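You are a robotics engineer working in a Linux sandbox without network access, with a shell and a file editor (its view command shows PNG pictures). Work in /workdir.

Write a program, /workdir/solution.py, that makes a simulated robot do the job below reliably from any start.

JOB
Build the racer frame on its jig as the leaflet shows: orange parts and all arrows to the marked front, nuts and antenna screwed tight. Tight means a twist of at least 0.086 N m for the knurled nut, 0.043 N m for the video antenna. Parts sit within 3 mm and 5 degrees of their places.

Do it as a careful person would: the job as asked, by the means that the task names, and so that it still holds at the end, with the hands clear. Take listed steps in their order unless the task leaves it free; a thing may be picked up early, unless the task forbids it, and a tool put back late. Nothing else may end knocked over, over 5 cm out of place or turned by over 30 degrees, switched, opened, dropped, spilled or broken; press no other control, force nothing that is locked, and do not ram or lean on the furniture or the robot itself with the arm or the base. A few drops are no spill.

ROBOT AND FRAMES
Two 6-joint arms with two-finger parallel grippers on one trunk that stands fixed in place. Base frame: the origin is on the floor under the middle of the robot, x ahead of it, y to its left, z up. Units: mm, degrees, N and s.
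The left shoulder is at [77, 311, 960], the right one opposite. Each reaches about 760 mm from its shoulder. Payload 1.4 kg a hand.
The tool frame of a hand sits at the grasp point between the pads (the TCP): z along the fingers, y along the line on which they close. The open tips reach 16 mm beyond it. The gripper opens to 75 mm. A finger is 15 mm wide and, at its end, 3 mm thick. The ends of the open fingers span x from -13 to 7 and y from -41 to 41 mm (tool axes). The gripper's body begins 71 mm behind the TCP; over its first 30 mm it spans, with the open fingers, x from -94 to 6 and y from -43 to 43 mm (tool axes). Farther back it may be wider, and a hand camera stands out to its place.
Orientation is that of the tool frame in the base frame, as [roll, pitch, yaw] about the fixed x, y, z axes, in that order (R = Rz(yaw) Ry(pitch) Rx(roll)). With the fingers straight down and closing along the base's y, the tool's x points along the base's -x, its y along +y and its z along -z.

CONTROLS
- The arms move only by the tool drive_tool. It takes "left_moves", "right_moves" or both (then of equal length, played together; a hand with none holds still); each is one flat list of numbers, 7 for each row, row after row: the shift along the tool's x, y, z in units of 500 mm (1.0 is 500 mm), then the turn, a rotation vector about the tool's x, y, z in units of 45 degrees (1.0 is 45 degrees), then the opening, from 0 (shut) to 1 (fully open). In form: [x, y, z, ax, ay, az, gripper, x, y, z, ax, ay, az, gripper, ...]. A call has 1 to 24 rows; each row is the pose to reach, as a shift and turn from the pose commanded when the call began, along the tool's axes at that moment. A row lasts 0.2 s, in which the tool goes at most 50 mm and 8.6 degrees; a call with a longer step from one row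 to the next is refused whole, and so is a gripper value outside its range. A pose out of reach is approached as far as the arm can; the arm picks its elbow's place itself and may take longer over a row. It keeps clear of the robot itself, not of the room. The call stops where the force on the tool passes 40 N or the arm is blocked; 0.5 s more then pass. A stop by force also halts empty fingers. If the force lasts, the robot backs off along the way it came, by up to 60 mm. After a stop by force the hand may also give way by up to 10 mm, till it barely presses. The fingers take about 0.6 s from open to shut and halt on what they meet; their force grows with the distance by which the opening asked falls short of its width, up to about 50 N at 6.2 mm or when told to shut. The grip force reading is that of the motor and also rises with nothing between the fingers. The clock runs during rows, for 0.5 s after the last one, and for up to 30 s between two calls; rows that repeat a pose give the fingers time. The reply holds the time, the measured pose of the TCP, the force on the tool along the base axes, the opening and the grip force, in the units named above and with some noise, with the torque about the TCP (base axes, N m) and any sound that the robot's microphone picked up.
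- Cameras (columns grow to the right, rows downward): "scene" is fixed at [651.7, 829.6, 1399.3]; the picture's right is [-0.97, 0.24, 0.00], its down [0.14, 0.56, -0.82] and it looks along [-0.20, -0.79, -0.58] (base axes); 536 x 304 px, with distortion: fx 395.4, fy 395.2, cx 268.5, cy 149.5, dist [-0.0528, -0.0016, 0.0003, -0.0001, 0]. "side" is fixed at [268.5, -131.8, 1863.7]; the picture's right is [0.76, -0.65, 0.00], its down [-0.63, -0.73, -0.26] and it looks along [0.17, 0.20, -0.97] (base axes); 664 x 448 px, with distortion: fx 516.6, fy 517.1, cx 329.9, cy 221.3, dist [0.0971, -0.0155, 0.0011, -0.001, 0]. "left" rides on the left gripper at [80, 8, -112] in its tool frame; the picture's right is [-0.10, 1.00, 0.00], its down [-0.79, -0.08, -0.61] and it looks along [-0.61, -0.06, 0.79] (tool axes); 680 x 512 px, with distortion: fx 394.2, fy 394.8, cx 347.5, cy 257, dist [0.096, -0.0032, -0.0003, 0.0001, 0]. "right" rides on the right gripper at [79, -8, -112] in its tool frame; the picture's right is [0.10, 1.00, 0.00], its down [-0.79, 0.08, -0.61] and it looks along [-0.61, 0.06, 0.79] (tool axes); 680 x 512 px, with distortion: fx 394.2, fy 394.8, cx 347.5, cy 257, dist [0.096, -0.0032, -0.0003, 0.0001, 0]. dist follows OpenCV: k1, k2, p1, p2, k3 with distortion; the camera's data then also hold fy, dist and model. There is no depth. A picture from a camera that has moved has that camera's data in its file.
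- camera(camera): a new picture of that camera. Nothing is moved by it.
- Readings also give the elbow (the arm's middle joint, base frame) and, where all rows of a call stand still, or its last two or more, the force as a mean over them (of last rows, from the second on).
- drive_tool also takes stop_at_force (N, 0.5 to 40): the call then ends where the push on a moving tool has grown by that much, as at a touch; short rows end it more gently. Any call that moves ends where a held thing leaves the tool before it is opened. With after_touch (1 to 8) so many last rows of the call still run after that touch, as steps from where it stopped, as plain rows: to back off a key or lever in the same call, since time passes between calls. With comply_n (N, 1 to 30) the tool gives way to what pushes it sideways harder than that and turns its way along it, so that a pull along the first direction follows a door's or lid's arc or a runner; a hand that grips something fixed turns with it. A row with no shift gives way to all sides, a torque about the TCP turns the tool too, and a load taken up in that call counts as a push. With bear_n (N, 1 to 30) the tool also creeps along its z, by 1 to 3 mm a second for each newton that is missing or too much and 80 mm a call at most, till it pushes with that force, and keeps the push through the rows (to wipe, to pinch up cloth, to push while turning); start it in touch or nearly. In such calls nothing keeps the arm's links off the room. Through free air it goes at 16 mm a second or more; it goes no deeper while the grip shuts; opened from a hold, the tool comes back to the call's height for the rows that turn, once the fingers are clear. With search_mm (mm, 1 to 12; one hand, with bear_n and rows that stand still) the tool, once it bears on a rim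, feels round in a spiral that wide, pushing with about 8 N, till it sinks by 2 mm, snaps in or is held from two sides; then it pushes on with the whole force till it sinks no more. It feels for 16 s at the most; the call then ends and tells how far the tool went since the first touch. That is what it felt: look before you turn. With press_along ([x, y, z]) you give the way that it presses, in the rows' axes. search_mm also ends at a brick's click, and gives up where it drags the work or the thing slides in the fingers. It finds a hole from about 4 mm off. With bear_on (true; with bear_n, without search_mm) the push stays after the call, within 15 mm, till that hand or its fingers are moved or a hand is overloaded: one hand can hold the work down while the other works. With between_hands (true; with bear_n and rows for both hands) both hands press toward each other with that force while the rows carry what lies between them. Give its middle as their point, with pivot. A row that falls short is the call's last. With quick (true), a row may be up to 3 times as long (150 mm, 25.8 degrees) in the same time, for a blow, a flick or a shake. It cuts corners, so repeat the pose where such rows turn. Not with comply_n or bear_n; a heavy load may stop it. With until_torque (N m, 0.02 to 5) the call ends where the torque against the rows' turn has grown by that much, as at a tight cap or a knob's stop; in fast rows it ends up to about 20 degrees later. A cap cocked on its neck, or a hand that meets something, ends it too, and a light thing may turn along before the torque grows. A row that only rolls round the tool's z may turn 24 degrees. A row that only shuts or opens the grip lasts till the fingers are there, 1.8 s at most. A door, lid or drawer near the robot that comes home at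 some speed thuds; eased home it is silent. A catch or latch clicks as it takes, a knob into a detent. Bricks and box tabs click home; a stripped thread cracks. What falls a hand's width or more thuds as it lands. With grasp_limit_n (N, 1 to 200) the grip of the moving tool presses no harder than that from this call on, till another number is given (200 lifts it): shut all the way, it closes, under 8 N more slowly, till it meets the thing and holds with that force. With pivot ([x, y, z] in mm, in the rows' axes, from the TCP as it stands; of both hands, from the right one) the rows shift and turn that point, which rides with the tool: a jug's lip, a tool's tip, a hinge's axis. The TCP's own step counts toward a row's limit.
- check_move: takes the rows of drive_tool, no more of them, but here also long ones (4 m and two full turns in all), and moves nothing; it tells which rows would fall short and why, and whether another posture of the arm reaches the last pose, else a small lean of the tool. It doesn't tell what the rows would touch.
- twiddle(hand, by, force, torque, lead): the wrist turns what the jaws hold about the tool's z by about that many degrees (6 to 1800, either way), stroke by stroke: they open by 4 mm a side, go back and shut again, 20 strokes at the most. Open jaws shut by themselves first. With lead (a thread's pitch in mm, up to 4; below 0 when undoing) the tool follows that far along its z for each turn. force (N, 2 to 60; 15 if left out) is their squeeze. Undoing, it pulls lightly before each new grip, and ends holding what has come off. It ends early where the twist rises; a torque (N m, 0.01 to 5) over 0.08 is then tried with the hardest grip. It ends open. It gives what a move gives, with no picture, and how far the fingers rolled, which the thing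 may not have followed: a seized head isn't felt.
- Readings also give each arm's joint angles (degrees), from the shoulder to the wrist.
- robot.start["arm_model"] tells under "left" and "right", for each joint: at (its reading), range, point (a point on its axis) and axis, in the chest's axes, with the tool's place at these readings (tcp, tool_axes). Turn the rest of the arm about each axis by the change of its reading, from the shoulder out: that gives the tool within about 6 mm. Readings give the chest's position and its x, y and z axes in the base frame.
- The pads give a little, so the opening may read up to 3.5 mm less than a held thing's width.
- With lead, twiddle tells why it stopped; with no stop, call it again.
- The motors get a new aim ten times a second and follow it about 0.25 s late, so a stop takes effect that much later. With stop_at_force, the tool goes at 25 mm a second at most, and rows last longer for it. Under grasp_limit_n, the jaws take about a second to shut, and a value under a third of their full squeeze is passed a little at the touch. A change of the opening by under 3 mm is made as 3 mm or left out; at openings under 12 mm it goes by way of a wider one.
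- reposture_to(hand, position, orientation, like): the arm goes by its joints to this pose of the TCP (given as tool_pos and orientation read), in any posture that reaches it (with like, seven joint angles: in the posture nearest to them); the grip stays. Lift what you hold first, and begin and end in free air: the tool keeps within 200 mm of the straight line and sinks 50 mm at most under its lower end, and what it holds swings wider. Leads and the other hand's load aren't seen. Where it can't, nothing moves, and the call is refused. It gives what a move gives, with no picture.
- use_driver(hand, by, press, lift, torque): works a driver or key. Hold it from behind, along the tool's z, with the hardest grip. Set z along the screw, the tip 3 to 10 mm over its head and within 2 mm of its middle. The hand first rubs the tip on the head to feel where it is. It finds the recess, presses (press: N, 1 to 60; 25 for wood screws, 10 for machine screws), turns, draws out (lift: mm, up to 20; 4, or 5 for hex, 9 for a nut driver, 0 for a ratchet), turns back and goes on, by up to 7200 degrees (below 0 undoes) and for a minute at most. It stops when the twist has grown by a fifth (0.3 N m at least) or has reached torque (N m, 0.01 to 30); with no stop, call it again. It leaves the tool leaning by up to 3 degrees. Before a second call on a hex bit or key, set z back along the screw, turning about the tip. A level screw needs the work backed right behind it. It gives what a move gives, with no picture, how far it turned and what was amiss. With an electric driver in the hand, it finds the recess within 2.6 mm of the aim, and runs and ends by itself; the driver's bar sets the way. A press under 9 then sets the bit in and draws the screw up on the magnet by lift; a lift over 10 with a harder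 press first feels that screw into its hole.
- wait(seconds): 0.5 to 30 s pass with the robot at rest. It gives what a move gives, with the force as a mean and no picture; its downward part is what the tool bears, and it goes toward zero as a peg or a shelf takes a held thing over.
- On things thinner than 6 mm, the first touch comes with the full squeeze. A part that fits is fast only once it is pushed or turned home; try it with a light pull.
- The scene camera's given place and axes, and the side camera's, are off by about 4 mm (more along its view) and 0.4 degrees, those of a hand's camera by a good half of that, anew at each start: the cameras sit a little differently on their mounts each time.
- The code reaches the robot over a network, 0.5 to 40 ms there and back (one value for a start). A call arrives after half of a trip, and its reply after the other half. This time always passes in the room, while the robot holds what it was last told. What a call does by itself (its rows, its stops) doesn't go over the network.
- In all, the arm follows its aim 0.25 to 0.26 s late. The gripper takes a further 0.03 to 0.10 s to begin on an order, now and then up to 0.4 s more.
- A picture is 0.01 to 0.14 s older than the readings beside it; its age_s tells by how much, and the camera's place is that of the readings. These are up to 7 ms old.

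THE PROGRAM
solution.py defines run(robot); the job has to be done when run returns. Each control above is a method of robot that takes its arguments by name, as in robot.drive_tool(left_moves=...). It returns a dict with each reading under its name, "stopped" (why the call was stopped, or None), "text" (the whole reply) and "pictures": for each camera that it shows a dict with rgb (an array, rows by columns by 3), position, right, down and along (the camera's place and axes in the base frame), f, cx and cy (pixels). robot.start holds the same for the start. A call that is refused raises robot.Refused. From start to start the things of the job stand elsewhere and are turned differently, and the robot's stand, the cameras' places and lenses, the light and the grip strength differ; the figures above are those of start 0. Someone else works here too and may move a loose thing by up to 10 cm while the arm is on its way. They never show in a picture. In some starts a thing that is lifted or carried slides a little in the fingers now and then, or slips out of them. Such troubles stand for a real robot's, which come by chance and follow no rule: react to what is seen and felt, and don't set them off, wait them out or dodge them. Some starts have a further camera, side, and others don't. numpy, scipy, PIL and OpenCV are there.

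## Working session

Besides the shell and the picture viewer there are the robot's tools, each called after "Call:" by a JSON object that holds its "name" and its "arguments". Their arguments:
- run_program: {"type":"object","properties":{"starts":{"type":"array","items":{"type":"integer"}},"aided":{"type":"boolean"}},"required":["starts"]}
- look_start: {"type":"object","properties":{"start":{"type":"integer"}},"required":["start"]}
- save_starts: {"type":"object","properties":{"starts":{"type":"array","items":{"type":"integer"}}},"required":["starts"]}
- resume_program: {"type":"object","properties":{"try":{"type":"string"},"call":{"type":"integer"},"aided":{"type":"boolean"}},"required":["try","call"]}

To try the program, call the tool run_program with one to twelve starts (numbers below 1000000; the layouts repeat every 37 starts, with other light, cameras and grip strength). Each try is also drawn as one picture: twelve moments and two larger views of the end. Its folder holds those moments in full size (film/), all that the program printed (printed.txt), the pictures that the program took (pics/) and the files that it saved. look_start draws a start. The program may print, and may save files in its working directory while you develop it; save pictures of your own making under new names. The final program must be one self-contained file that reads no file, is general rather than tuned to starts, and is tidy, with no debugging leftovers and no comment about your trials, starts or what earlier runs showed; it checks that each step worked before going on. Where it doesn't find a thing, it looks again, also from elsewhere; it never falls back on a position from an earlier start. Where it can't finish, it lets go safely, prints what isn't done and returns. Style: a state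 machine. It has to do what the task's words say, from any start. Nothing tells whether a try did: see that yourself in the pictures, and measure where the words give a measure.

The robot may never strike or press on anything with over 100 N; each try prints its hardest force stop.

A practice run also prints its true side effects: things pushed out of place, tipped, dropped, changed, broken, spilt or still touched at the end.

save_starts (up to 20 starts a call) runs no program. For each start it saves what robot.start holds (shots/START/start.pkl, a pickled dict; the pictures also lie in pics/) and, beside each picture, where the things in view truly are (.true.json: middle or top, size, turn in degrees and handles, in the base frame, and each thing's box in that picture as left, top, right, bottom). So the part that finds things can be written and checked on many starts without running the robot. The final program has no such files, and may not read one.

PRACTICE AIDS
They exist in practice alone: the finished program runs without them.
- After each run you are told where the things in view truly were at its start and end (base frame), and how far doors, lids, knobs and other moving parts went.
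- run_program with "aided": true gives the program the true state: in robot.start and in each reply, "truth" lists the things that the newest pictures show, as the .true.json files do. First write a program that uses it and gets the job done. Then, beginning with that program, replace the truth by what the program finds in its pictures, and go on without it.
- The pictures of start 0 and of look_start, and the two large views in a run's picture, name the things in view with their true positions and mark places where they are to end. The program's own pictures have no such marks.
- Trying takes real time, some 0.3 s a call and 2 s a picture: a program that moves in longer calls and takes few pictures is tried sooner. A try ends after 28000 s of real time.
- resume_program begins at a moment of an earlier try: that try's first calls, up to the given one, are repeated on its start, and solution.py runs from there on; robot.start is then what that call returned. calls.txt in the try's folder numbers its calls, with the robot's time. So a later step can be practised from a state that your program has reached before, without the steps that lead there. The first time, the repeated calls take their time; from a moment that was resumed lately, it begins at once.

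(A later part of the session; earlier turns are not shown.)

```bash
cd /workdir; cat src/60_world.py
```

```text
# ---------------------------------------------------------------- the bench as it is known

MAT_LEVEL = -11.0
SEEN_WELL, SEEN_BADLY = 0.55, 0.36


def on_board(points, margin=0.0):
    x, y = np.asarray(points)[..., 0], np.asarray(points)[..., 1]
    return (np.abs(x + 30) < 150 + margin) & (np.abs(y) < 340 + margin)


def ground(points, margin=0.0):
    return np.where(on_board(points, margin), 0.0, MAT_LEVEL)


def support(points, margin=0.0):
    """The level of the highest fixed top under any of some points."""
    x, y = points[:, 0], points[:, 1]
    tops = [top for x0, x1, middle, top in RAILS
            if ((x > x0 - margin) & (x < x1 + margin) & (np.abs(y - middle) < 4 + margin)).any()]
    return max(tops, default=ground(points, margin).max())


def doubt_about(T, point, mm, degrees):
    """Covariance in T's own frame of shifts and turns along the world's axes about its point."""
    return carry(spread(np.array(mm), np.array(degrees)), inv(T) @ pose(apply(T, point)))


def find_board(robot):
    """The board's pose in the base frame, from the fixed cameras."""
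    shape = Shape()
    shape.add(board_shape(), np.eye(4))
    shape.add(base_shape(), np.eye(4))
    shape.edges = np.vstack([shape.edges[shape.edges[:, 2] < 0.1], shape.edges[shape.edges[:, 2] > 0.1][::6]])
    shape.spots = np.vstack([shape.spots[shape.spots[:, 6] >= MAT], shape.spots[shape.spots[:, 6] < MAT][::5]])
    best = None
    for name in ("scene", "side"):
        if name not in robot.start["pictures"]:
            continue
        view = View(robot.start["pictures"][name])
        guess = Guess(shape, inv(view.given) @ shift(520, 0, 740), spread(np.array([80, 100, 10]), np.array([0.3, 0.3, 3])))
        view.sight(guess, [])
        guess = view.locate(guess, [], 8000, 4)
        if best is None or guess.quality > best[0]:
            best = guess.quality, view.given @ guess.T
    note('board', best[0], twist(best[1]))  #D
    return best[1]


class World:
    """The board, the parts and the two arms: one Kalman filter, fed by the hands' pictures."""

    def __init__(self, robot):
        self.robot = robot
        self.board, self.slab = board_shape(), Shape()
        self.slab.slab(oblong(-140, SLAB_FRONT + 5, -740, 740), SLAB_BOTTOM, SLAB_TOP + 5)
        self.kinds = all_kinds()
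        counts = dict(orange=2, blue=2, nut=4)
        self.things = [Thing(kind) for key, kind in self.kinds.items() for _ in range(counts.get(key, 1))]
        self.frame = Thing(Kind("bottom plate", base_shape(), GREY, 30, [], [((0, 0, 99), (0,), 1, (1,), 0)], [(0, 0, 19)]))
        leaflet = [(145 + 0.7 * z, y, z - 11) for y in range(-270, 271, 15) for z in range(0, 271, 15)]
        tray = [(x, y, 15) for x in range(135, 270, 15) for y in range(240, 390, 15)]
        rim = [(-180, y, 0) for y in range(-340, 341, 3)] + [(x, y, 0) for x in range(-180, 121, 3) for y in (-340, 340)]
        self.fixtures = np.vstack([self.board.cloud(self.board.solids[1:]), leaflet, tray, rim])
        place = find_board(robot)
        self.arms = left, right = [Arm(robot, hand, place) for hand in ("left", "right")]
        left.other, right.other = right, left
        self.estimates = [left, right, self.frame] + self.things
        ends = np.cumsum([estimate.SIZE for estimate in self.estimates])
        self.cov = np.zeros((ends[-1], ends[-1]))
        for estimate, end in zip(self.estimates, ends):
            estimate.join(self.cov, end - estimate.SIZE)
        self.frame.T, self.frame.goal = np.eye(4), np.eye(4)
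        self.built, self.kept_clear = [self.frame], None
        self.disturb()

    def lying(self):
        return [thing for thing in [self.frame] + self.things if thing.lying]

    def missing(self):
        return [thing for thing in self.things if thing.T is None]

    def mounted(self):
        return [thing for thing in self.lying() if thing.goal is not None]

    def build_in(self, thing):
        """From now on a seated thing goes where the frame goes."""
        thing.goal = blend(thing.goal, inv(self.frame.T) @ thing.T, 0.7)
        self.built.append(thing)

    def tie(self):
        """Puts the built-in things on their seats, with no more doubt than their play on the pins."""
        for thing in self.built[1:]:
            A = adjoint(inv(thing.goal))
            thing.T = self.frame.T @ thing.goal
            self.cov[thing.at] = A @ self.cov[self.frame.at]
            self.cov[:, thing.at] = self.cov[:, self.frame.at] @ A.T
            thing.loosen(self.play(thing))

    @staticmethod
    def play(thing):
        return carry(spread(0.35, np.array([0.5, 0.5, 1.0])), pose(thing.kind.holes.mean(0)))

    def sees_frame(self, fits):
        """Whether the fits show the frame, with all that is built on it, well."""
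        shown = [fits[thing] for thing in self.built if thing in fits]
        return self.frame in fits and np.average([g.share for g in shown], weights=[len(g.edges) for g in shown]) > SEEN_WELL

    def on_pins(self, thing):
        """Whether a thing's holes are where its seat has them; a threaded thing may stand on its thread's top."""
        thread = thing.kind.thread
        off = apply(inv(self.frame.T) @ thing.T, thing.kind.holes) - apply(thing.goal, thing.kind.holes)
        return np.linalg.norm(off[:, :2], axis=1).max() < 2.2 and off[:, 2].max() < (thread.length + 2.2 if thread else 1.5)

    def in_jig(self):
        return norm(apply(self.frame.T, 19 * UP) - 19 * UP) < 2.6 and angle_between(self.frame.T, np.eye(4)) < 3

    def disturb(self, tilt=0.15):
        """Allows for what a touch may have done to the frame and the parts on it."""
        H = np.zeros((len(self.cov), 6))
        for thing in self.mounted():
            H[thing.at] = adjoint(inv(thing.T) @ shift(z=19))
            thing.loosen(doubt_about(thing.T, thing.kind.middle, [0.2, 0.2, 0.1], [0.2, 0.2, 0.4]) * (thing is not self.frame))
        self.cov += H @ spread(np.array([0.4, 0.4, 0.1 + 0.25 * tilt]), np.array([tilt, 0.4 * tilt, 0.3])) @ H.T

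    def obstacles(self, but=()):
        return np.vstack([self.fixtures] + [apply(t.T, t.kind.cloud) for t in self.lying() if t not in but])

    def placed(self, thing):
        """The pose of a thing (None: of the board) in the world, and how all the errors move it."""
        H = np.zeros((6, len(self.cov)))
        if thing is None:
            return np.eye(4), H
        H[:, thing.at] = np.eye(6)
        if not thing.holder:
            return thing.T, H
        tool, J = thing.holder.model(thing.holder.read)
        H[:, thing.holder.at] = adjoint(inv(thing.T)) @ J
        return tool @ thing.T, H

    def expected(self, arm, thing):
        """The same in the frame of an arm's camera."""
        T, H = self.placed(thing)
        tool, J = arm.model(arm.read)
        H[:, arm.at] -= adjoint(inv(T) @ tool) @ J
        return inv(tool @ arm.mount) @ T, H

    def look(self, *arms, wanted=None):
        """Takes a picture with each of some arms and learns from them. Gives each thing's best fit."""
        views = [arm.picture() for arm in arms]
        for arm in self.arms:
            arm.age()
        for thing in self.things:
            if thing.T is not None:
                thing.loosen(doubt_about(thing.T, thing.kind.middle, [0.1, 0.1, 0.1], [0.1, 0.1, 0.1]) * (4 if thing.holder else 1))
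        self.tie()
        fits = {}
        for arm, view in zip(arms, views):
            for thing, guess in self.study(arm, view, wanted).items():
                if len(guess.edges) > 11 and guess.share > getattr(fits.get(thing), "share", 0):
                    fits[thing] = guess
        return fits

    def study(self, arm, view, wanted):
        """Fits the board and all things to one picture."""
        T, H = self.expected(arm, None)
        board = Guess(self.board, T, H @ self.cov @ H.T)
        other = arm.other
        own = arm.finger_bodies(inv(arm.mount)) + [(self.slab, T @ arm.stand)]
        view.fingers = own + other.finger_bodies(T @ other.tool)
        balls = other.balls(other.tool[None], other.opening)[0, :-4]
        view.balls = np.column_stack([apply(T, balls[:, :3]), balls[:, 3]])
        places = {thing: self.placed(thing) for thing in [self.frame] + self.things if thing.T is not None}
        guesses = {thing: Guess(thing.kind.shape, T @ P, thing.cov if thing is arm.held else H @ self.cov @ H.T)
                   for thing, (P, H) in places.items() if view.within(apply(T @ P, thing.kind.middle), -150)}
        free = {thing: guess for thing, guess in guesses.items() if thing is not arm.held}

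        def bodies(but=None):
            return [(g.shape, g.T) for g in (board, *guesses.values()) if g is not but]

        def sight_all():
            for g in (board, *guesses.values()):
                view.sight(g, bodies(g))

        sight_all()
        if not self.place_camera(arm, view, board, [g for thing, g in free.items() if thing.lying]):
            note('  camera not placed', arm.hand)  #D
            if np.trace(board.doubt[3:, 3:]) > (1.0 * DEG) ** 2:
                film(view, [board, *guesses.values()], arm, self)  #D
                return {}
        for thing, guess in free.items():
            guess.T = guess.prior = board.T @ places[thing][0]
        view.fingers = own + other.finger_bodies(board.T @ other.tool)
        if np.abs(np.subtract(*(view.project(apply(B, arm.tool[:3, 3] * [1, 1, 0])) for B in (board.T, T)))).max() > 5:
            sight_all()
        board.prior, board.doubt = board.T, board.cov
        view.refine(board, (1.2, 0.8))
        if self.frame in guesses and self.follow_frame(view, guesses, carry(board.doubt, inv(self.frame.T))) > 1.5:
            sight_all()
        for thing, guess in guesses.items():
            slack = carry(board.doubt, inv(places[thing][0])) * (thing in free)
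            if thing not in self.built:
                guesses[thing] = self.follow(view, thing, guess, slack, bodies(guess), thing is wanted or bool(thing.holder))
            elif self.frame in guesses:
                view.refine(guess, (1.5, 1.2, 0.8))
        gone = [thing for thing, g in guesses.items() if self.gone(thing, g, thing is wanted)
                or thing is wanted and thing.goal is None and not thing.holder and g.exposed > 0.6
                and self.mistaken(view, thing.kind, g, bodies(g))]
        shown = {thing: g for thing, g in {None: board, **guesses}.items()
                 if g.evidence and g.share > SEEN_BADLY and len(g.edges) > 11 and thing not in gone}
        self.learn(arm, view, shown)
        board.T, H = self.expected(arm, None)
        board.cov = H @ self.cov @ H.T
        note('look', arm.hand, 'board', board.share, len(board.edges), 'moved', twist(inv(T @ arm.tool) @ board.T @ arm.tool) * [1, 1, 1, 57, 57, 57], ' '.join(f'{t.kind.name[:5]}:{g.share:.2f}/{g.tint:.1f}/{len(g.edges)}' for t, g in guesses.items() if len(g.edges) > 11))  #D
        for thing in gone:
            note('  gone', thing.kind.name)  #D
            del guesses[thing]
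            thing.lose()
        for thing in self.missing():
            guess = self.find(view, board, thing, bodies(), thing is wanted)
            if guess:
                guesses[thing] = guess
        film(view, [board, *guesses.values()], arm, self)  #D
        return guesses

    def learn(self, arm, view, fits):
        """The filter's update with the fits in one picture."""
        if not fits:
            return
        informations, pulls = zip(*(view.testimony(guess) for guess in fits.values()))
        information, total = block_diag(*informations), np.zeros(len(self.cov))
        for _ in range(3):
            poses, H = zip(*(self.expected(arm, thing) for thing in fits))
            H = np.vstack(H)
            away = np.concatenate([twist(inv(T) @ guess.T) for T, guess in zip(poses, fits.values())])
            gain = self.cov @ H.T @ np.linalg.inv(np.eye(len(H)) + information @ H @ self.cov @ H.T)
            step = gain @ (np.concatenate(pulls) + information @ (away + H @ total)) - total
            total = total + step
            for estimate in self.estimates:
                estimate.correct(step[estimate.at])
        cov = self.cov - gain @ information @ H @ self.cov
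        self.cov[:] = (cov + cov.T) / 2
        for thing, guess in fits.items():
            if thing:
                thing.near = min(thing.near, norm(apply(guess.T, thing.kind.middle)))

    @staticmethod
    def place_camera(arm, view, board, guesses):
        """Searches the camera's pose with all that lies on the board as one rigid thing."""
        scene = board.joined(guesses)
        if len(scene.edges) < 30:
            return False
        turns = math.sqrt(np.trace(board.doubt[3:, 3:])) / DEG
        fit = None
        for widen in (1, 0.2, 2.5):
            other = view.locate(scene, None, int(np.clip(4000 * turns ** 1.5, 500, 16000)), 3, 1.6 * widen * board.doubt)
            fit = other if fit is None or other.share > fit.share else fit
            if fit.share > 0.62:
                break
        if fit.share < 0.45:
            other = view.locate(scene, None, 12000, 3, board.doubt + carry(arm.ASTRAY, inv(arm.mount @ board.T)))
            if other.share > max(fit.share + 0.12, 0.5):
                note('  astray', arm.hand, fit.share, other.share, twist(arm.mount @ board.T @ inv(arm.mount @ other.T)) * [1, 1, 1, 57, 57, 57])  #D
                fit = other
                arm.loosen(block_diag(np.zeros((24, 24)), arm.ASTRAY))
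        if fit.share < (0.5 if turns > 1 else 0.36):
            return False
        board.T, board.cov = fit.T, 3 * fit.cov
        return True

    def follow_frame(self, view, guesses, slack):
        """Brings the guesses of the frame and of all on it onto the picture, as one. Tells by how far."""
        frame = guesses[self.frame]
        whole = frame.joined([guesses[thing] for thing in self.built[1:] if thing in guesses])
        fit = self.follow(view, self.frame, whole, slack, None, True)
        step = fit.T @ inv(frame.T)
        for thing in set(self.mounted()) & set(guesses):
            guess = guesses[thing]
            guess.T = guess.prior = step @ guess.T
            if thing in self.built:
                guess.doubt = 3 * carry(fit.cov, inv(thing.goal)) + self.play(thing)
        return norm(fit.T[:3, 3] - whole.T[:3, 3]) + angle_between(fit.T, whole.T)

    @staticmethod
    def follow(view, thing, guess, slack, bodies, matters):
        """Brings a guess onto its thing, searching wider if it matters and isn't there."""
        cov = guess.doubt + slack + carry(spread(0.2, 0.2), pose(thing.kind.middle))
        fit = view.locate(guess, None, 300 if matters else 120, 2 if matters else 1, 2 * cov)
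        if fit.share < (0.6 if matters else SEEN_BADLY) and len(guess.edges) > 25:
            wide = carry(spread(3, 6), pose(guess.edges[:, :3].mean(0)))
            other = view.locate(guess, bodies, 3000, 3, cov + wide)
            if other.share > max(fit.share + 0.1, SEEN_WELL) and len(other.edges) > 0.6 * len(fit.edges):
                note('  jumped', thing.kind.name, fit.share, other.share, twist(inv(guess.T) @ other.T) * [1, 1, 1, 57, 57, 57])  #D
                thing.loosen(wide)
                return other
        return fit

    def mistaken(self, view, kind, guess, bodies):
        """Whether a kind that looks much like this one, and is still loose, explains more of the place."""
        if len(guess.edges) < 25 or not any(t.kind is kind.rival and t.goal is None for t in self.things):
            return False
        fits = [Guess(k.shape, guess.T, spread(0.5, 0.5)) for k in (kind, kind.rival)]
        for fit in fits:
            view.sight(fit, bodies)
            view.refine(fit, (1.2, 0.8))
        by_colour = 0.5 * (kind.colour != kind.rival.colour)
        own, rival = ((fit.share - 0.3) * len(fit.edges) / len(guess.edges) + by_colour * fit.tint for fit in fits)
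        note('  rival', kind.name, own, rival)  #D
        return rival > own + 0.02

    @staticmethod
    def gone(thing, guess, wanted):
        if thing.holder or thing.goal is not None or len(guess.edges) < 25:
            return False
        if wanted:
            return guess.exposed > 0.3 and guess.quality < 0.65
        return guess.exposed > 0.7 and guess.share < SEEN_BADLY and guess.quality < 0.5

    def find(self, view, board, thing, bodies, thorough):
        """Looks all over a picture for a thing whose place isn't known."""
        kind = thing.kind
        best = None
        for rests in (kind.rests[:kind.usual], kind.rests[kind.usual:] if thorough else []):
            for T in self.candidates(view, board, kind, rests, bodies):
                guess = self.fit_resting(view, board, kind, T, bodies)
                if guess and (best is None or guess.quality > best.quality):
                    best = guess
            if best and best.quality > 0.95:
                break
        if best is None or best.share < SEEN_WELL or best.quality < 0.8:
            return None
        T = inv(board.T) @ best.T
        thing.set(T, 3 * best.cov + carry(board.cov, inv(T)) + carry(spread(0.3, 0.3), pose(kind.middle)))
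        thing.near = norm(apply(best.T, kind.middle))
        note('  found', kind.name, T[:3, 3], 'yaw', heading(T), 'lean', lean(T), 'share', best.share, best.tint, best.exposed, 'dist', thing.near)  #D
        return best

    def candidates(self, view, board, kind, rests, bodies):
        """The few poses that best match patches of the kind's colour which nothing explains."""
        eye = inv(board.T)

        def on_level(pixel, z):
            ray = eye[:3, :3] @ view.rays(pixel)[0]
            return eye[:3, 3] + ray * (z - eye[2, 3]) / min(ray[2], -1e-3)

        scale = view.focal[0] / min(400, norm(on_level(view.centre * [1, 0.5], 0) - eye[:3, 3]))
        taken = [apply(t.T, t.kind.cloud[::7]) for t in self.lying() if kind.colour in t.kind.shape.spots[:, 6]]
        taken = cKDTree(np.vstack(taken + [self.fixtures[:1]])[:, :2])
        found = []
        for pixel in view.peaks(kind.colour, kind.patch * scale, 30) if rests else ():
            point = on_level(pixel, kind.anchor[2])
            seen = apply(board.T, point[None])
            if (not on_board(point, 110) or point[0] > 150 or norm(seen) > 520 or taken.query(point[:2])[0] < 5
                    or not view.uncovered(seen, [body for body in bodies if body[0] is not self.board][-1:])[0]):
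                continue
            reach = view.focal[0] / norm(seen) * max(3, 0.5 * kind.patch)
            blur = 2 if reach < 9 else 4
            steps = np.arange(-reach, reach + 1, 0.8 * blur)
            shifts = np.array(list(itertools.product(steps - steps.mean(), repeat=2)))
            for rest in rests:
                anchor = apply(rest, kind.anchor)
                z = support(point + level(circle(kind.radius / 2, 16), 0)) + anchor[2]
                upright = lean(rest) < 1
                for yaw in range(0, max(1, kind.twin) if upright else 360, 6 if kind.radius > 45 else 10):
                    lie = turn(z=yaw) @ pose(-anchor) @ rest
                    scores = view.sweep(kind.shape, board.T @ pose(on_level(pixel, z)) @ lie, shifts, blur)
                    found.append((scores.max(), pose(on_level(pixel + shifts[scores.argmax()], z)) @ lie))
        chosen = []
        for score, T in sorted(found, key=lambda f: -f[0]):
            if len(chosen) < 3 and score > max(0.75, 0.85 * max(f[0] for f in found)) and all(
                    norm(apply(T, kind.middle) - apply(C, kind.middle)) > 8 or angle_between(T, C) > 25 for C in chosen):
                chosen.append(T)
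        return chosen

    def fit_resting(self, view, board, kind, T, bodies):
        """Fits a thing near T: flat on a known level if that agrees, else perched anyhow."""
        def fitted(T, mm, degrees, count):
            guess = Guess(kind.shape, board.T @ T, doubt_about(T, kind.middle, mm, degrees))
            view.sight(guess, bodies)
            return view.locate(guess, bodies, count, 2)

        def on_level(T, z):
            eye, middle = inv(board.T)[:3, 3], apply(T, kind.middle)
            rise = z - apply(T, kind.cloud)[:, 2].min()
            return pose((middle - eye) * rise / (middle - eye)[2]) @ T

        best = fitted(T, [3, 3, 3], [0.3, 0.3, 4], 500)
        if best.exposed < 0.55:
            return None
        rough = inv(board.T) @ best.T
        middle = apply(rough, kind.middle)
        lies = [(z, on_level(rough, z)) for z in (MAT_LEVEL, 0, 7, 8)]
        lies = [T for z, T in lies if z in (support(apply(T, kind.cloud), m) for m in (-3, 1))]
        if best.share > SEEN_BADLY and lies:
            best = max((fitted(T, [1, 1, 0.3], [0.3, 0.3, 1.5], 100) for T in lies), key=lambda g: g.quality)
        if best.share < 0.7 and kind.radius > 10:
            perched = fitted(T, [4, 4, 5], [11, 11, 8], 4000)
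            if perched.share > best.share + 0.07:
                best = perched
        if self.mistaken(view, kind, best, bodies):
            return None
        cloud = apply(inv(board.T) @ best.T, kind.cloud[::3])
        others = [t for t in self.lying() if norm(apply(t.T, t.kind.middle) - middle) < t.kind.radius + kind.radius]
        overlap = max((np.mean(cKDTree(apply(t.T, t.kind.cloud)).query(cloud)[0] < 3) for t in others), default=0)
        return best if best.exposed > 0.55 and len(best.edges) > 20 and overlap < 0.25 else None
```

```bash
cd /workdir; cat src/70_plan.py
```

```text
# ---------------------------------------------------------------- planning

OUTER_TIP, INNER_TIP, STUD = 62.5, 49.5, np.array([32.93, 0, 38.5])
REGRASP_COST = 5.0
ARMS_APART = 50


def raised(T, mm):
    return shift(z=mm) @ T


def hand_clearance(tool, opening, obstacles, rises=(0,)):
    """The hand's least distance from the obstacles, at each of some heights over a pose."""
    local = apply(inv(tool), obstacles)
    up, out = tool[2, :3], []
    middle = local - up * np.mean(rises)
    reach = np.abs(up) * np.ptp(rises) + 22
    local = local[(np.abs(middle[:, 0]) < 100 + reach[0]) & (np.abs(middle[:, 1]) < 68 + reach[1])
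                  & (middle[:, 2] < 16 + reach[2])]
    for rise in rises:
        out.append(hand_distance(local - up * rise, opening).min(initial=22))
    return np.array(out)


def pin_tips(thing, seat):
    """For each hole of a thing the tip of its pin, and how far over its seat it meets that."""
    holes = apply(seat, thing.kind.holes)
    far = np.abs(holes[:, :2]).max(1)
    tips = np.where(far > 45, 20 + STUD[2], np.where(far > 21, OUTER_TIP, INNER_TIP))
    return np.column_stack([holes[:, :2], tips]), tips - holes[:, 2]


def entry_height(thing, seat):
    """How far over its seat a thing meets its first and its last pin."""
    heights = pin_tips(thing, seat)[1]
    return heights.max(), heights.min()


class Station:
    """One place where a thing may lie, and what each arm and grasp would cost there."""

    def __init__(self, thing, T, arms, grasps, widths, obstacles, slack, seat=False, extra=0.0):
        self.thing, self.T, self.arms, self.widths, self.seat = thing, T, arms, widths, seat
        self.obstacles, self.extra, self.details = obstacles, extra, {}
        self.poses = T @ thing.kind.twins
        self.tools = tools = self.poses[:, None] @ grasps
        taken = np.arange(len(grasps)) >= len(thing.kind.grasps)
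        self.slack = 1.0 * taken + slack
        top = entry_height(thing, T)[0] + 5 if seat else 10
        slant = np.degrees(np.arccos(np.clip(-tools[..., 2, 2], -1, 1)))
        cost = (np.maximum(slant - 15, 0) / 30) ** 2 + 1.5 * np.maximum(tools[..., 2, 0], 0)
        cost = cost + seat * (0.5 * np.maximum(slant - 44, 0) + 12 * np.maximum(tools[..., 2, 0] - 0.15, 0))
        corners = np.array([hand_corners(w + 8) for w in widths])
        corners = np.einsum("knij,ncj->knci", tools[..., :3, :3], corners) + tools[..., None, :3, 3]
        over = corners[..., 2] - ground(corners, 3)
        tips, rest = over[..., [0, 1, 6, 7]].min(-1), over[..., [2, 3, 4, 5, 8, 9, 10, 11]].min(-1)
        lift = np.clip(np.maximum(0.5 - tips, 8.5 - rest), 0, 9) * taken * (not seat)
        cost = cost + np.where((tips + lift < -0.9) | (rest + lift < 8), np.inf, 1.2 * np.maximum(1.5 - tips - lift, 0) ** 2)
        cost = cost + 6 * np.abs(tools[..., 2, 1]) + 0.5 * lift
        self.cost = np.array([cost] * len(arms))
        self.release = thing.kind.thread.length if thing.kind.thread else 0.0
        for i, arm in enumerate(arms):
            room = np.inf
            for height in (0, top):
                q, left = arm.joints(shift(z=height) @ tools)
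                room = np.minimum(room, np.minimum(left, 0.7 * (q[..., 2] / DEG - 35) + taken * 3))
            self.cost[i] += np.where(room < 1.5, np.inf, 4 * np.exp(-np.maximum(room, 0) / 7))
            if seat and thing.kind.thread:
                self.cost[i] += sum(0.8 * np.roll(room < 1.5, k, 0) for k in range(1, 7))

    def check(self, arm, twin, grasp):
        """Tests one hold for collisions, once. Tells whether that had been done before."""
        if (twin, grasp) in self.details:
            return True
        tool, width = self.tools[twin, grasp], self.widths[grasp]
        slack = self.slack[grasp]
        if self.seat:
            first, last = entry_height(self.thing, self.T)
            rises = self.release + np.r_[0, np.arange(1.5, first + 14, 2.5)]
            gaps = np.minimum(*(hand_clearance(tool, w, self.obstacles, rises) for w in (width, width + 5)))
            gaps = np.minimum.accumulate(gaps[::-1])[::-1] + slack
            costs = np.where((gaps > 0.8) & (rises <= max(self.release, last - 5)), 0.2 * rises + 5 / np.maximum(gaps, 0.1) ** 1.5, np.inf)
            cost, detail = costs.min(), rises[costs.argmin()]
        else:
            around = np.vstack([self.obstacles, apply(self.poses[twin], self.thing.kind.cloud)])
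            openings = (width + 13, width + 7)
            gaps = [hand_clearance(tool, w, around, (0, 4, 9, 15, 23, 33)).min() for w in openings]
            gap = min(max(gaps), hand_clearance(tool, width, self.obstacles)[0] + 0.7) + slack
            cost, detail = 5 / gap ** 1.5 if gap > 0.8 else np.inf, openings[int(np.argmax(gaps))]
        self.details[twin, grasp] = detail
        self.cost[:, twin, grasp] += cost
        return False


class Move:
    """One carry: which arm takes the thing how, and where it brings it."""

    def __init__(self, cost, arm, grasp, source, target):
        self.cost, self.arm, self.grasp = cost, arm, grasp
        self.tool, self.opening = source
        self.station, twin = target
        self.thing = self.station.thing
        self.place, self.detail = self.station.poses[twin], self.station.details[twin, grasp]


def free_places(world, thing, obstacles):
    """Poses on bare parts of the board where a thing could be put down for a new grasp."""
    kind = thing.kind
    taken = [obstacles[obstacles[:, 2] > 0.5, :2], circle(40, 20), circle(75, 40), circle(105, 60) * [1, 0.9]]
    if world.kept_clear is not None:
        taken += [circle(r, 60, world.kept_clear) for r in (15, 30, 45, 60, 75)]
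    taken = np.vstack(taken)
    cell, corner = 2.0, np.array([-200.0, -360.0])
    free = on_board(np.stack(np.meshgrid(np.arange(170) * cell + corner[0], np.arange(360) * cell + corner[1],
                                         indexing="ij"), -1), 4).astype(np.uint8)
    i = ((taken - corner) / cell).round().astype(int)
    i = i[((i >= 0) & (i < free.shape)).all(1)]
    free[i[:, 0], i[:, 1]] = 0
    room = cv2.distanceTransform(cv2.erode(free, np.ones((2, 2), np.uint8)), cv2.DIST_L2, 5) * cell
    grid = np.array(list(itertools.product(range(-160, 101, 10), range(-320, 321, 10))), float)
    now = thing.holder.tool @ thing.T if thing.holder else thing.T
    hubs = np.array([apply(now, kind.middle)[:2], (-120, 135), (0, 135), (-120, -140), (-120, -250), (-140, 0)])
    rests = [rest for i, rest in enumerate(kind.rests) if i == 0 or norm(rest[2, :3] - now[2, :3]) < 0.5
             or i < kind.usual and lean(now) > 45 or not kind.twin and lean(now) > 45]
    for rest in rests:
        for yaw in range(0, max(1, kind.twin) if lean(rest) < 1 else 360, 15):
            lie = turn(z=yaw) @ pose(-apply(rest, kind.middle) * [1, 1, 0]) @ rest
            i = ((grid[:, None] + apply(lie, thin(kind.cloud, 70))[:, :2] - corner) / cell).round().astype(int)
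            gaps = room[np.clip(i[..., 0], 0, 169), np.clip(i[..., 1], 0, 359)].min(1)
            value = np.where(gaps < 7, 1e6, 8 * np.maximum(16 - gaps, 0))
            for k in {int(np.argmin(value + np.linalg.norm(grid - hub, axis=1))) for hub in hubs}:
                if gaps[k] >= 7:
                    yield shift(*grid[k]) @ lie, value[k] / 60 + (kind.colour == RED and not kind.twin and lean(rest) < 1)


def plan(world, thing, seat, shun=(), slack=0.0, without=()):
    """The first carry of the cheapest way to get a thing onto its seat (None: out of the way).

    Grasps like those in shun cost more; slack lets the hand come that much nearer to other things.
    """
    kind = thing.kind
    obstacles = world.obstacles(but=[thing, *without])
    arms, grasps, widths, costs = world.arms, kind.grasps, kind.widths, kind.costs
    if thing.holder:
        grasps, widths, costs = np.concatenate([grasps, [inv(thing.T)]]), np.r_[widths, thing.width], np.r_[costs, 0]

    def station(T, **more):
        return Station(thing, T, arms, grasps, widths, obstacles, slack, **more)

    hold = np.full((2, len(grasps)), np.inf)
    if thing.holder:
        source = None
        hold[arms.index(thing.holder), -1] = 0
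    else:
        source = station(thing.T)
        for i, arm in enumerate(arms):
            now = arm.tool
            if norm(now[:3, 3] - apply(thing.T, kind.middle)) < 130:
                source.cost[i] += 0.42 * np.linalg.norm(source.tools[..., :3, :3] - now[:3, :3], axis=(-1, -2)) - 0.8
            for tool in shun:
                source.cost[i] += 3 * (np.abs(source.tools[..., :3, :3] - tool[:3, :3]).max((-1, -2)) < 0.3)
    goals = [station(seat, seat=True)] if seat is not None else []
    move = cheapest(source, hold, [], goals, costs) if goals else None
    if move is None or move.cost > REGRASP_COST + 4:
        stops = [station(T, extra=extra) for T, extra in free_places(world, thing, obstacles)]
        move = cheapest(source, hold, stops, goals, costs) if goals else cheapest(source, hold, [], stops, costs)
    return move


def cheapest(source, hold, stops, goals, costs):
    """Searches chains of up to four carries; collisions are tested only along the best one."""
    stations = stops + goals
    if not goals:
        return None
    table = np.array([s.cost.min(1) for s in stations])
    extras = np.array([s.extra for s in stations])
    for _ in range(2500):
        holds = [source.cost.min(1) + costs if source else hold]
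        reached = []
        for _ in range(4 if stops else 1):
            total = (table + holds[-1]).reshape(len(table), -1)
            reached.append((total.min(1) + extras, total.argmin(1)))
            if stops:
                again = table[:len(stops)] + (reached[-1][0][:len(stops)] + REGRASP_COST)[:, None, None]
                holds.append(again.min(0) + costs)
                reached[-1] += (again.argmin(0),)
        ends = np.array([r[0][len(stops):] for r in reached])
        depth, goal = np.unravel_index(ends.argmin(), ends.shape)
        if not np.isfinite(ends.min()):
            return None
        at, tested = len(stops) + goal, True
        for layer in range(depth, -1, -1):
            arm, grasp = np.unravel_index(reached[layer][1][at], hold.shape)
            target = stations[at]
            before = reached[layer - 1][2][arm, grasp] if layer else None
            twins = []
            for index, place in ((at, target), (before, stations[before] if layer else source)):
                if place:
                    twins.append(int(place.cost[arm, :, grasp].argmin()))
                    tested &= place.check(arm, twins[-1], grasp)
                    if index is not None:
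                        table[index] = place.cost.min(1)
            at = before
        if tested:
            start = (source.tools[twins[1], grasp], source.details[twins[1], grasp]) if source else (None, None)
            return Move(ends.min(), target.arms[arm], grasp, start, (target, twins[0]))
    return None


def sweeps(arm, axis, grasp, opening, obstacles):
    """The runs of yaws, each clockwise, through which a hand can swing about an upright axis."""
    yaws = np.arange(180, -181, -5)
    tools = np.array([axis @ turn(z=yaw) @ grasp for yaw in yaws])
    q, room = arm.joints(np.array([tools, shift(z=5) @ tools]))
    free = ((room > 2.5) & (q[..., 2] > 37 * DEG)).all(0)
    for i in np.flatnonzero(free):
        free[i] = (hand_clearance(tools[i], opening, obstacles)[0] > 1.2
                   and apply(tools[i], hand_corners(opening))[:, 2].min() > 10)
    return [run for run in np.split(yaws[free], np.flatnonzero(np.diff(yaws[free]) < -5) + 1) if len(run)]


def strain(arm, axis, grasp, yaws):
    """Along a swing about an axis, the degrees summed up of whichever joint has the most to do; big joints count more."""
    q = arm.joints(np.array([axis @ turn(z=yaw) @ grasp for yaw in yaws]))[0]
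    steps = np.abs(np.diff(q, axis=0)) / DEG * [2.4, 2.4, 2.4, 2.4, 1.2, 1]
    return np.r_[0, np.cumsum(np.maximum(steps.max(1), np.abs(np.diff(yaws))))]


def orbit(arm, axis, grasp, start, end, pace):
    """The poses of a swing about an axis, so paced that the soft joints keep up with it."""
    yaws = np.linspace(start, end, 25)
    sums = strain(arm, axis, grasp, yaws)
    return [axis @ turn(z=yaw) @ grasp for yaw in np.interp(eased(sums[-1], pace) * sums[-1], sums, yaws)]


def best_sweep(world, thing, opening):
    """The arm, grasp and yaws that turn a seated thing the fastest with the least lean."""
    kind, options = thing.kind, []
    axis, obstacles = pose((world.frame.T @ thing.goal)[:3, 3]), world.obstacles(but=[thing])
    obstacles = obstacles[np.linalg.norm(obstacles[:, :2] - axis[:2, 3], axis=1) < 260]
    for tilt, arm in itertools.product(range(0, 67, 6), world.arms):
        for grasp, *_ in kind.holds(kind.touches[0], (0,), kind.widths[0], (kind.thread.depth,), 0, (tilt,)):
            for run in sweeps(arm, axis, grasp, opening, obstacles):
                sums = strain(arm, axis, grasp, run)
                options += [((run[a] - run[b]) / (sums[b] - sums[a] + 90) * (1 - tilt / 250), arm, grasp, run[a], run[b])
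                            for a, b in itertools.combinations(range(len(run)), 2) if b - a > 5 and sums[b] - sums[a] < 265]
    if not options:
        raise Trouble(f"there is no room to turn the {kind.name}")
    return max(options, key=lambda option: option[0])[1:]


def within_reach(arm, tool):
    """The pose itself, or the nearest one toward (or away from) the shoulder that the arm reaches."""
    inward = unit((arm.stand[:3, 3] - tool[:3, 3]) * [1, 1, 0])
    ways = np.array([pose(inward * mm) @ tool for mm in sorted(range(-60, 200, 4), key=abs)])
    room = arm.joints(ways)[1]
    return ways[np.argmax(room > 0.5)] if room.max() > 0.5 else None


def eased(length, step):
    """Shares of a way, slow at both ends, none longer than step."""
    count = max(1, math.ceil(1.45 * length / step))
    t = (np.arange(count) + 1) / count
    return 0.2 * t + 0.8 * (1 - np.cos(math.pi * t)) / 2


def straight(A, B, step=20):
    return [blend(A, B, t) for t in eased(max(norm(B[:3, 3] - A[:3, 3]), 4 * angle_between(A, B)), step)]


def swing(arm, A, B):
    """From A to B by the joints, but never lower than along a straight slope."""
    qa, qb = (backward(arm.reading(T))[0] for T in (A, B))
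    length = max(norm(B[:3, 3] - A[:3, 3]) * 1.1, 5.6 * angle_between(A, B), 5 * np.abs(qb - qa).max() / DEG)
    path = []
    for t in eased(length, 42):
        T = arm.true(forward(qa + (qb - qa) * t)[0])
        higher = within_reach(arm, raised(T, max(0, A[2, 3] + (B[2, 3] - A[2, 3]) * t - T[2, 3])))
        path.append(T if higher is None else higher)
    return path[:-1] + [B]


def route(world, arm, goal, shy=True):
    """A way to a pose, as low as keeps the hand and its load clear (if shy, of the other arm too)."""
    start, obstacles = arm.tool, world.obstacles()
    tree = cKDTree(obstacles) if arm.held else None
    opening = max(arm.opening, arm.grip * OPEN)

    def gap(T):
        points = apply(T, hand_corners(opening))
        least = hand_clearance(T, opening, obstacles)[0]
        if arm.held:
            load = apply(T @ arm.held.T, arm.held.kind.cloud[::4])
            points = np.vstack([points, load])
            least = min(least, tree.query(load, distance_upper_bound=22)[0].min())
        return min(least, (points[:, 2] - ground(points, 10)).min())

    best = None
    ends = min(gap(start), gap(goal), 8)
    apart = min(arm.spacing([start, goal], opening).min() - 5, ARMS_APART)
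    top = max(start[2, 3], goal[2, 3])
    for height in (None, top, top + 15, top + 30, top + 50, top + 80, top + 120, top + 170):
        a, b = (T if height is None else within_reach(arm, raised(T, height - T[2, 3])) for T in (start, goal))
        if a is None or b is None:
            continue
        up, over, down = straight(start, a), swing(arm, a, b), straight(b, goal)
        need = 14 if norm(a[:3, 3] - b[:3, 3]) > 25 or angle_between(a, b) > 12 else ends - 1
        dense = [T for A, B in zip([a] + over, over) for T in between(A, B, 16, 7)]
        spare = min(min(gap(T) for T in dense) - need, min(gap(T) for T in up + down) - ends + 2,
                    (arm.spacing(up + dense + down, opening).min() - apart) * shy)
        if best is None or spare > best[0]:
            best = spare, up * (a is not start) + over + down * (b is not goal)
        if spare >= 0:
            break
    note('  route', arm.hand, 'to', goal[:3, 3], 'spare', best[0], 'height', height, 'rows', len(best[1]))  #D
    return best[1]


def viewpoint(arm, target, distance):
    """A reachable pose from which the hand's camera sees a point, clear of the fingers."""
    ray = arm.mount[:3, 3] + distance * arm.mount[:3, :3] @ unit([0, -0.3, 1])
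    bearing = math.degrees(math.atan2(*(np.asarray(target)[:2] - arm.stand[:2, 3])[::-1]))
    options = [(abs(tilt - 5) / 20 + abs(yaw) / 60, hand_pose(target, yaw, tilt) @ pose(-ray))
               for tilt in range(-20, 51, 5) for yaw in (0, bearing / 2, bearing)]
    room = arm.joints(np.array([T for _, T in options]))[1]
    value = np.array([cost for cost, _ in options]) + np.maximum(8 - room, 0)
    return options[value.argmin()][1] if room[value.argmin()] > 0 else None


def lookouts(world, arm, work, points):
    """Poses from which the idle arm's camera sees some points while the other hand works there, best first."""
    worker, target = arm.other, points.mean(0)
    rays = [mm * unit([u, v, 1]) for mm in (190, 240, 300, 370) for u in (-0.42, 0, 0.42) for v in (-0.33, -0.08)]
    turned = np.array([hand_pose(target, yaw, tilt) for yaw in range(-150, 151, 15) for tilt in range(0, 61, 10)])
    tools = np.concatenate([[arm.tool]] + [turned @ pose(-apply(arm.mount, ray)) for ray in rays])
    room = arm.joints(tools)[1]
    tools, room = (a[(room > 1) & (tools[:, 2, 3] > 55) & ((tools @ arm.mount)[:, 2, 3] > 85)] for a in (tools, room))
    cameras = tools @ arm.mount
    sight = target - cameras[:, :3, 3]
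    own = unit(target - (work[0] @ worker.mount)[:3, 3])
    apart = arm.spacing(tools, OPEN, np.array(work))
    cost = (np.linalg.norm(sight, axis=1) / 110 + 2.5 * (unit(sight) @ own) ** 2 + 12 * (unit(sight)[:, 2] + 0.55) ** 2
            + 1.5 * np.exp(-room / 6) + np.maximum(75 - apart, 0) / 25
            + np.minimum(np.linalg.norm(tools[:, :3, 3] - arm.tool[:3, 3], axis=1), 100) / 200)
    balls, obstacles = worker.balls(work[0][None], worker.opening)[0, :-4], world.obstacles()
    options = []
    for i in np.flatnonzero(apart > ARMS_APART)[np.argsort(cost[apart > ARMS_APART])][:150]:
        if len(options) > 8 and cost[i] > min(options)[0] + 0.5:
            break
        T = inv(cameras[i])
        seen = apply(T, points)
        fingers = worker.finger_bodies(T @ work[0]) + arm.finger_bodies(inv(arm.mount), OPEN)
        lost = (hidden(seen, fingers, 1) | behind_balls(seen, np.column_stack([apply(T, balls[:, :3]), balls[:, 3]]))
                | (np.abs(seen[:, :2]) > seen[:, 2:] * [0.75, 0.55]).any(1))
        if hand_clearance(tools[i], OPEN, obstacles)[0] > 20:
            options.append((cost[i] + 5 * lost.mean(), i))
    i = min(options)[1] if options else 0  #D
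    note('  lookout', arm.hand, tdesc(tools[i]), 'sight', sight[i], 'cos', float(unit(sight[i]) @ own), 'cost', min(options, default=[0])[0], cost[i], 'apart', apart[i], len(options))  #D
    return [tools[i] for _, i in sorted(options)]
```

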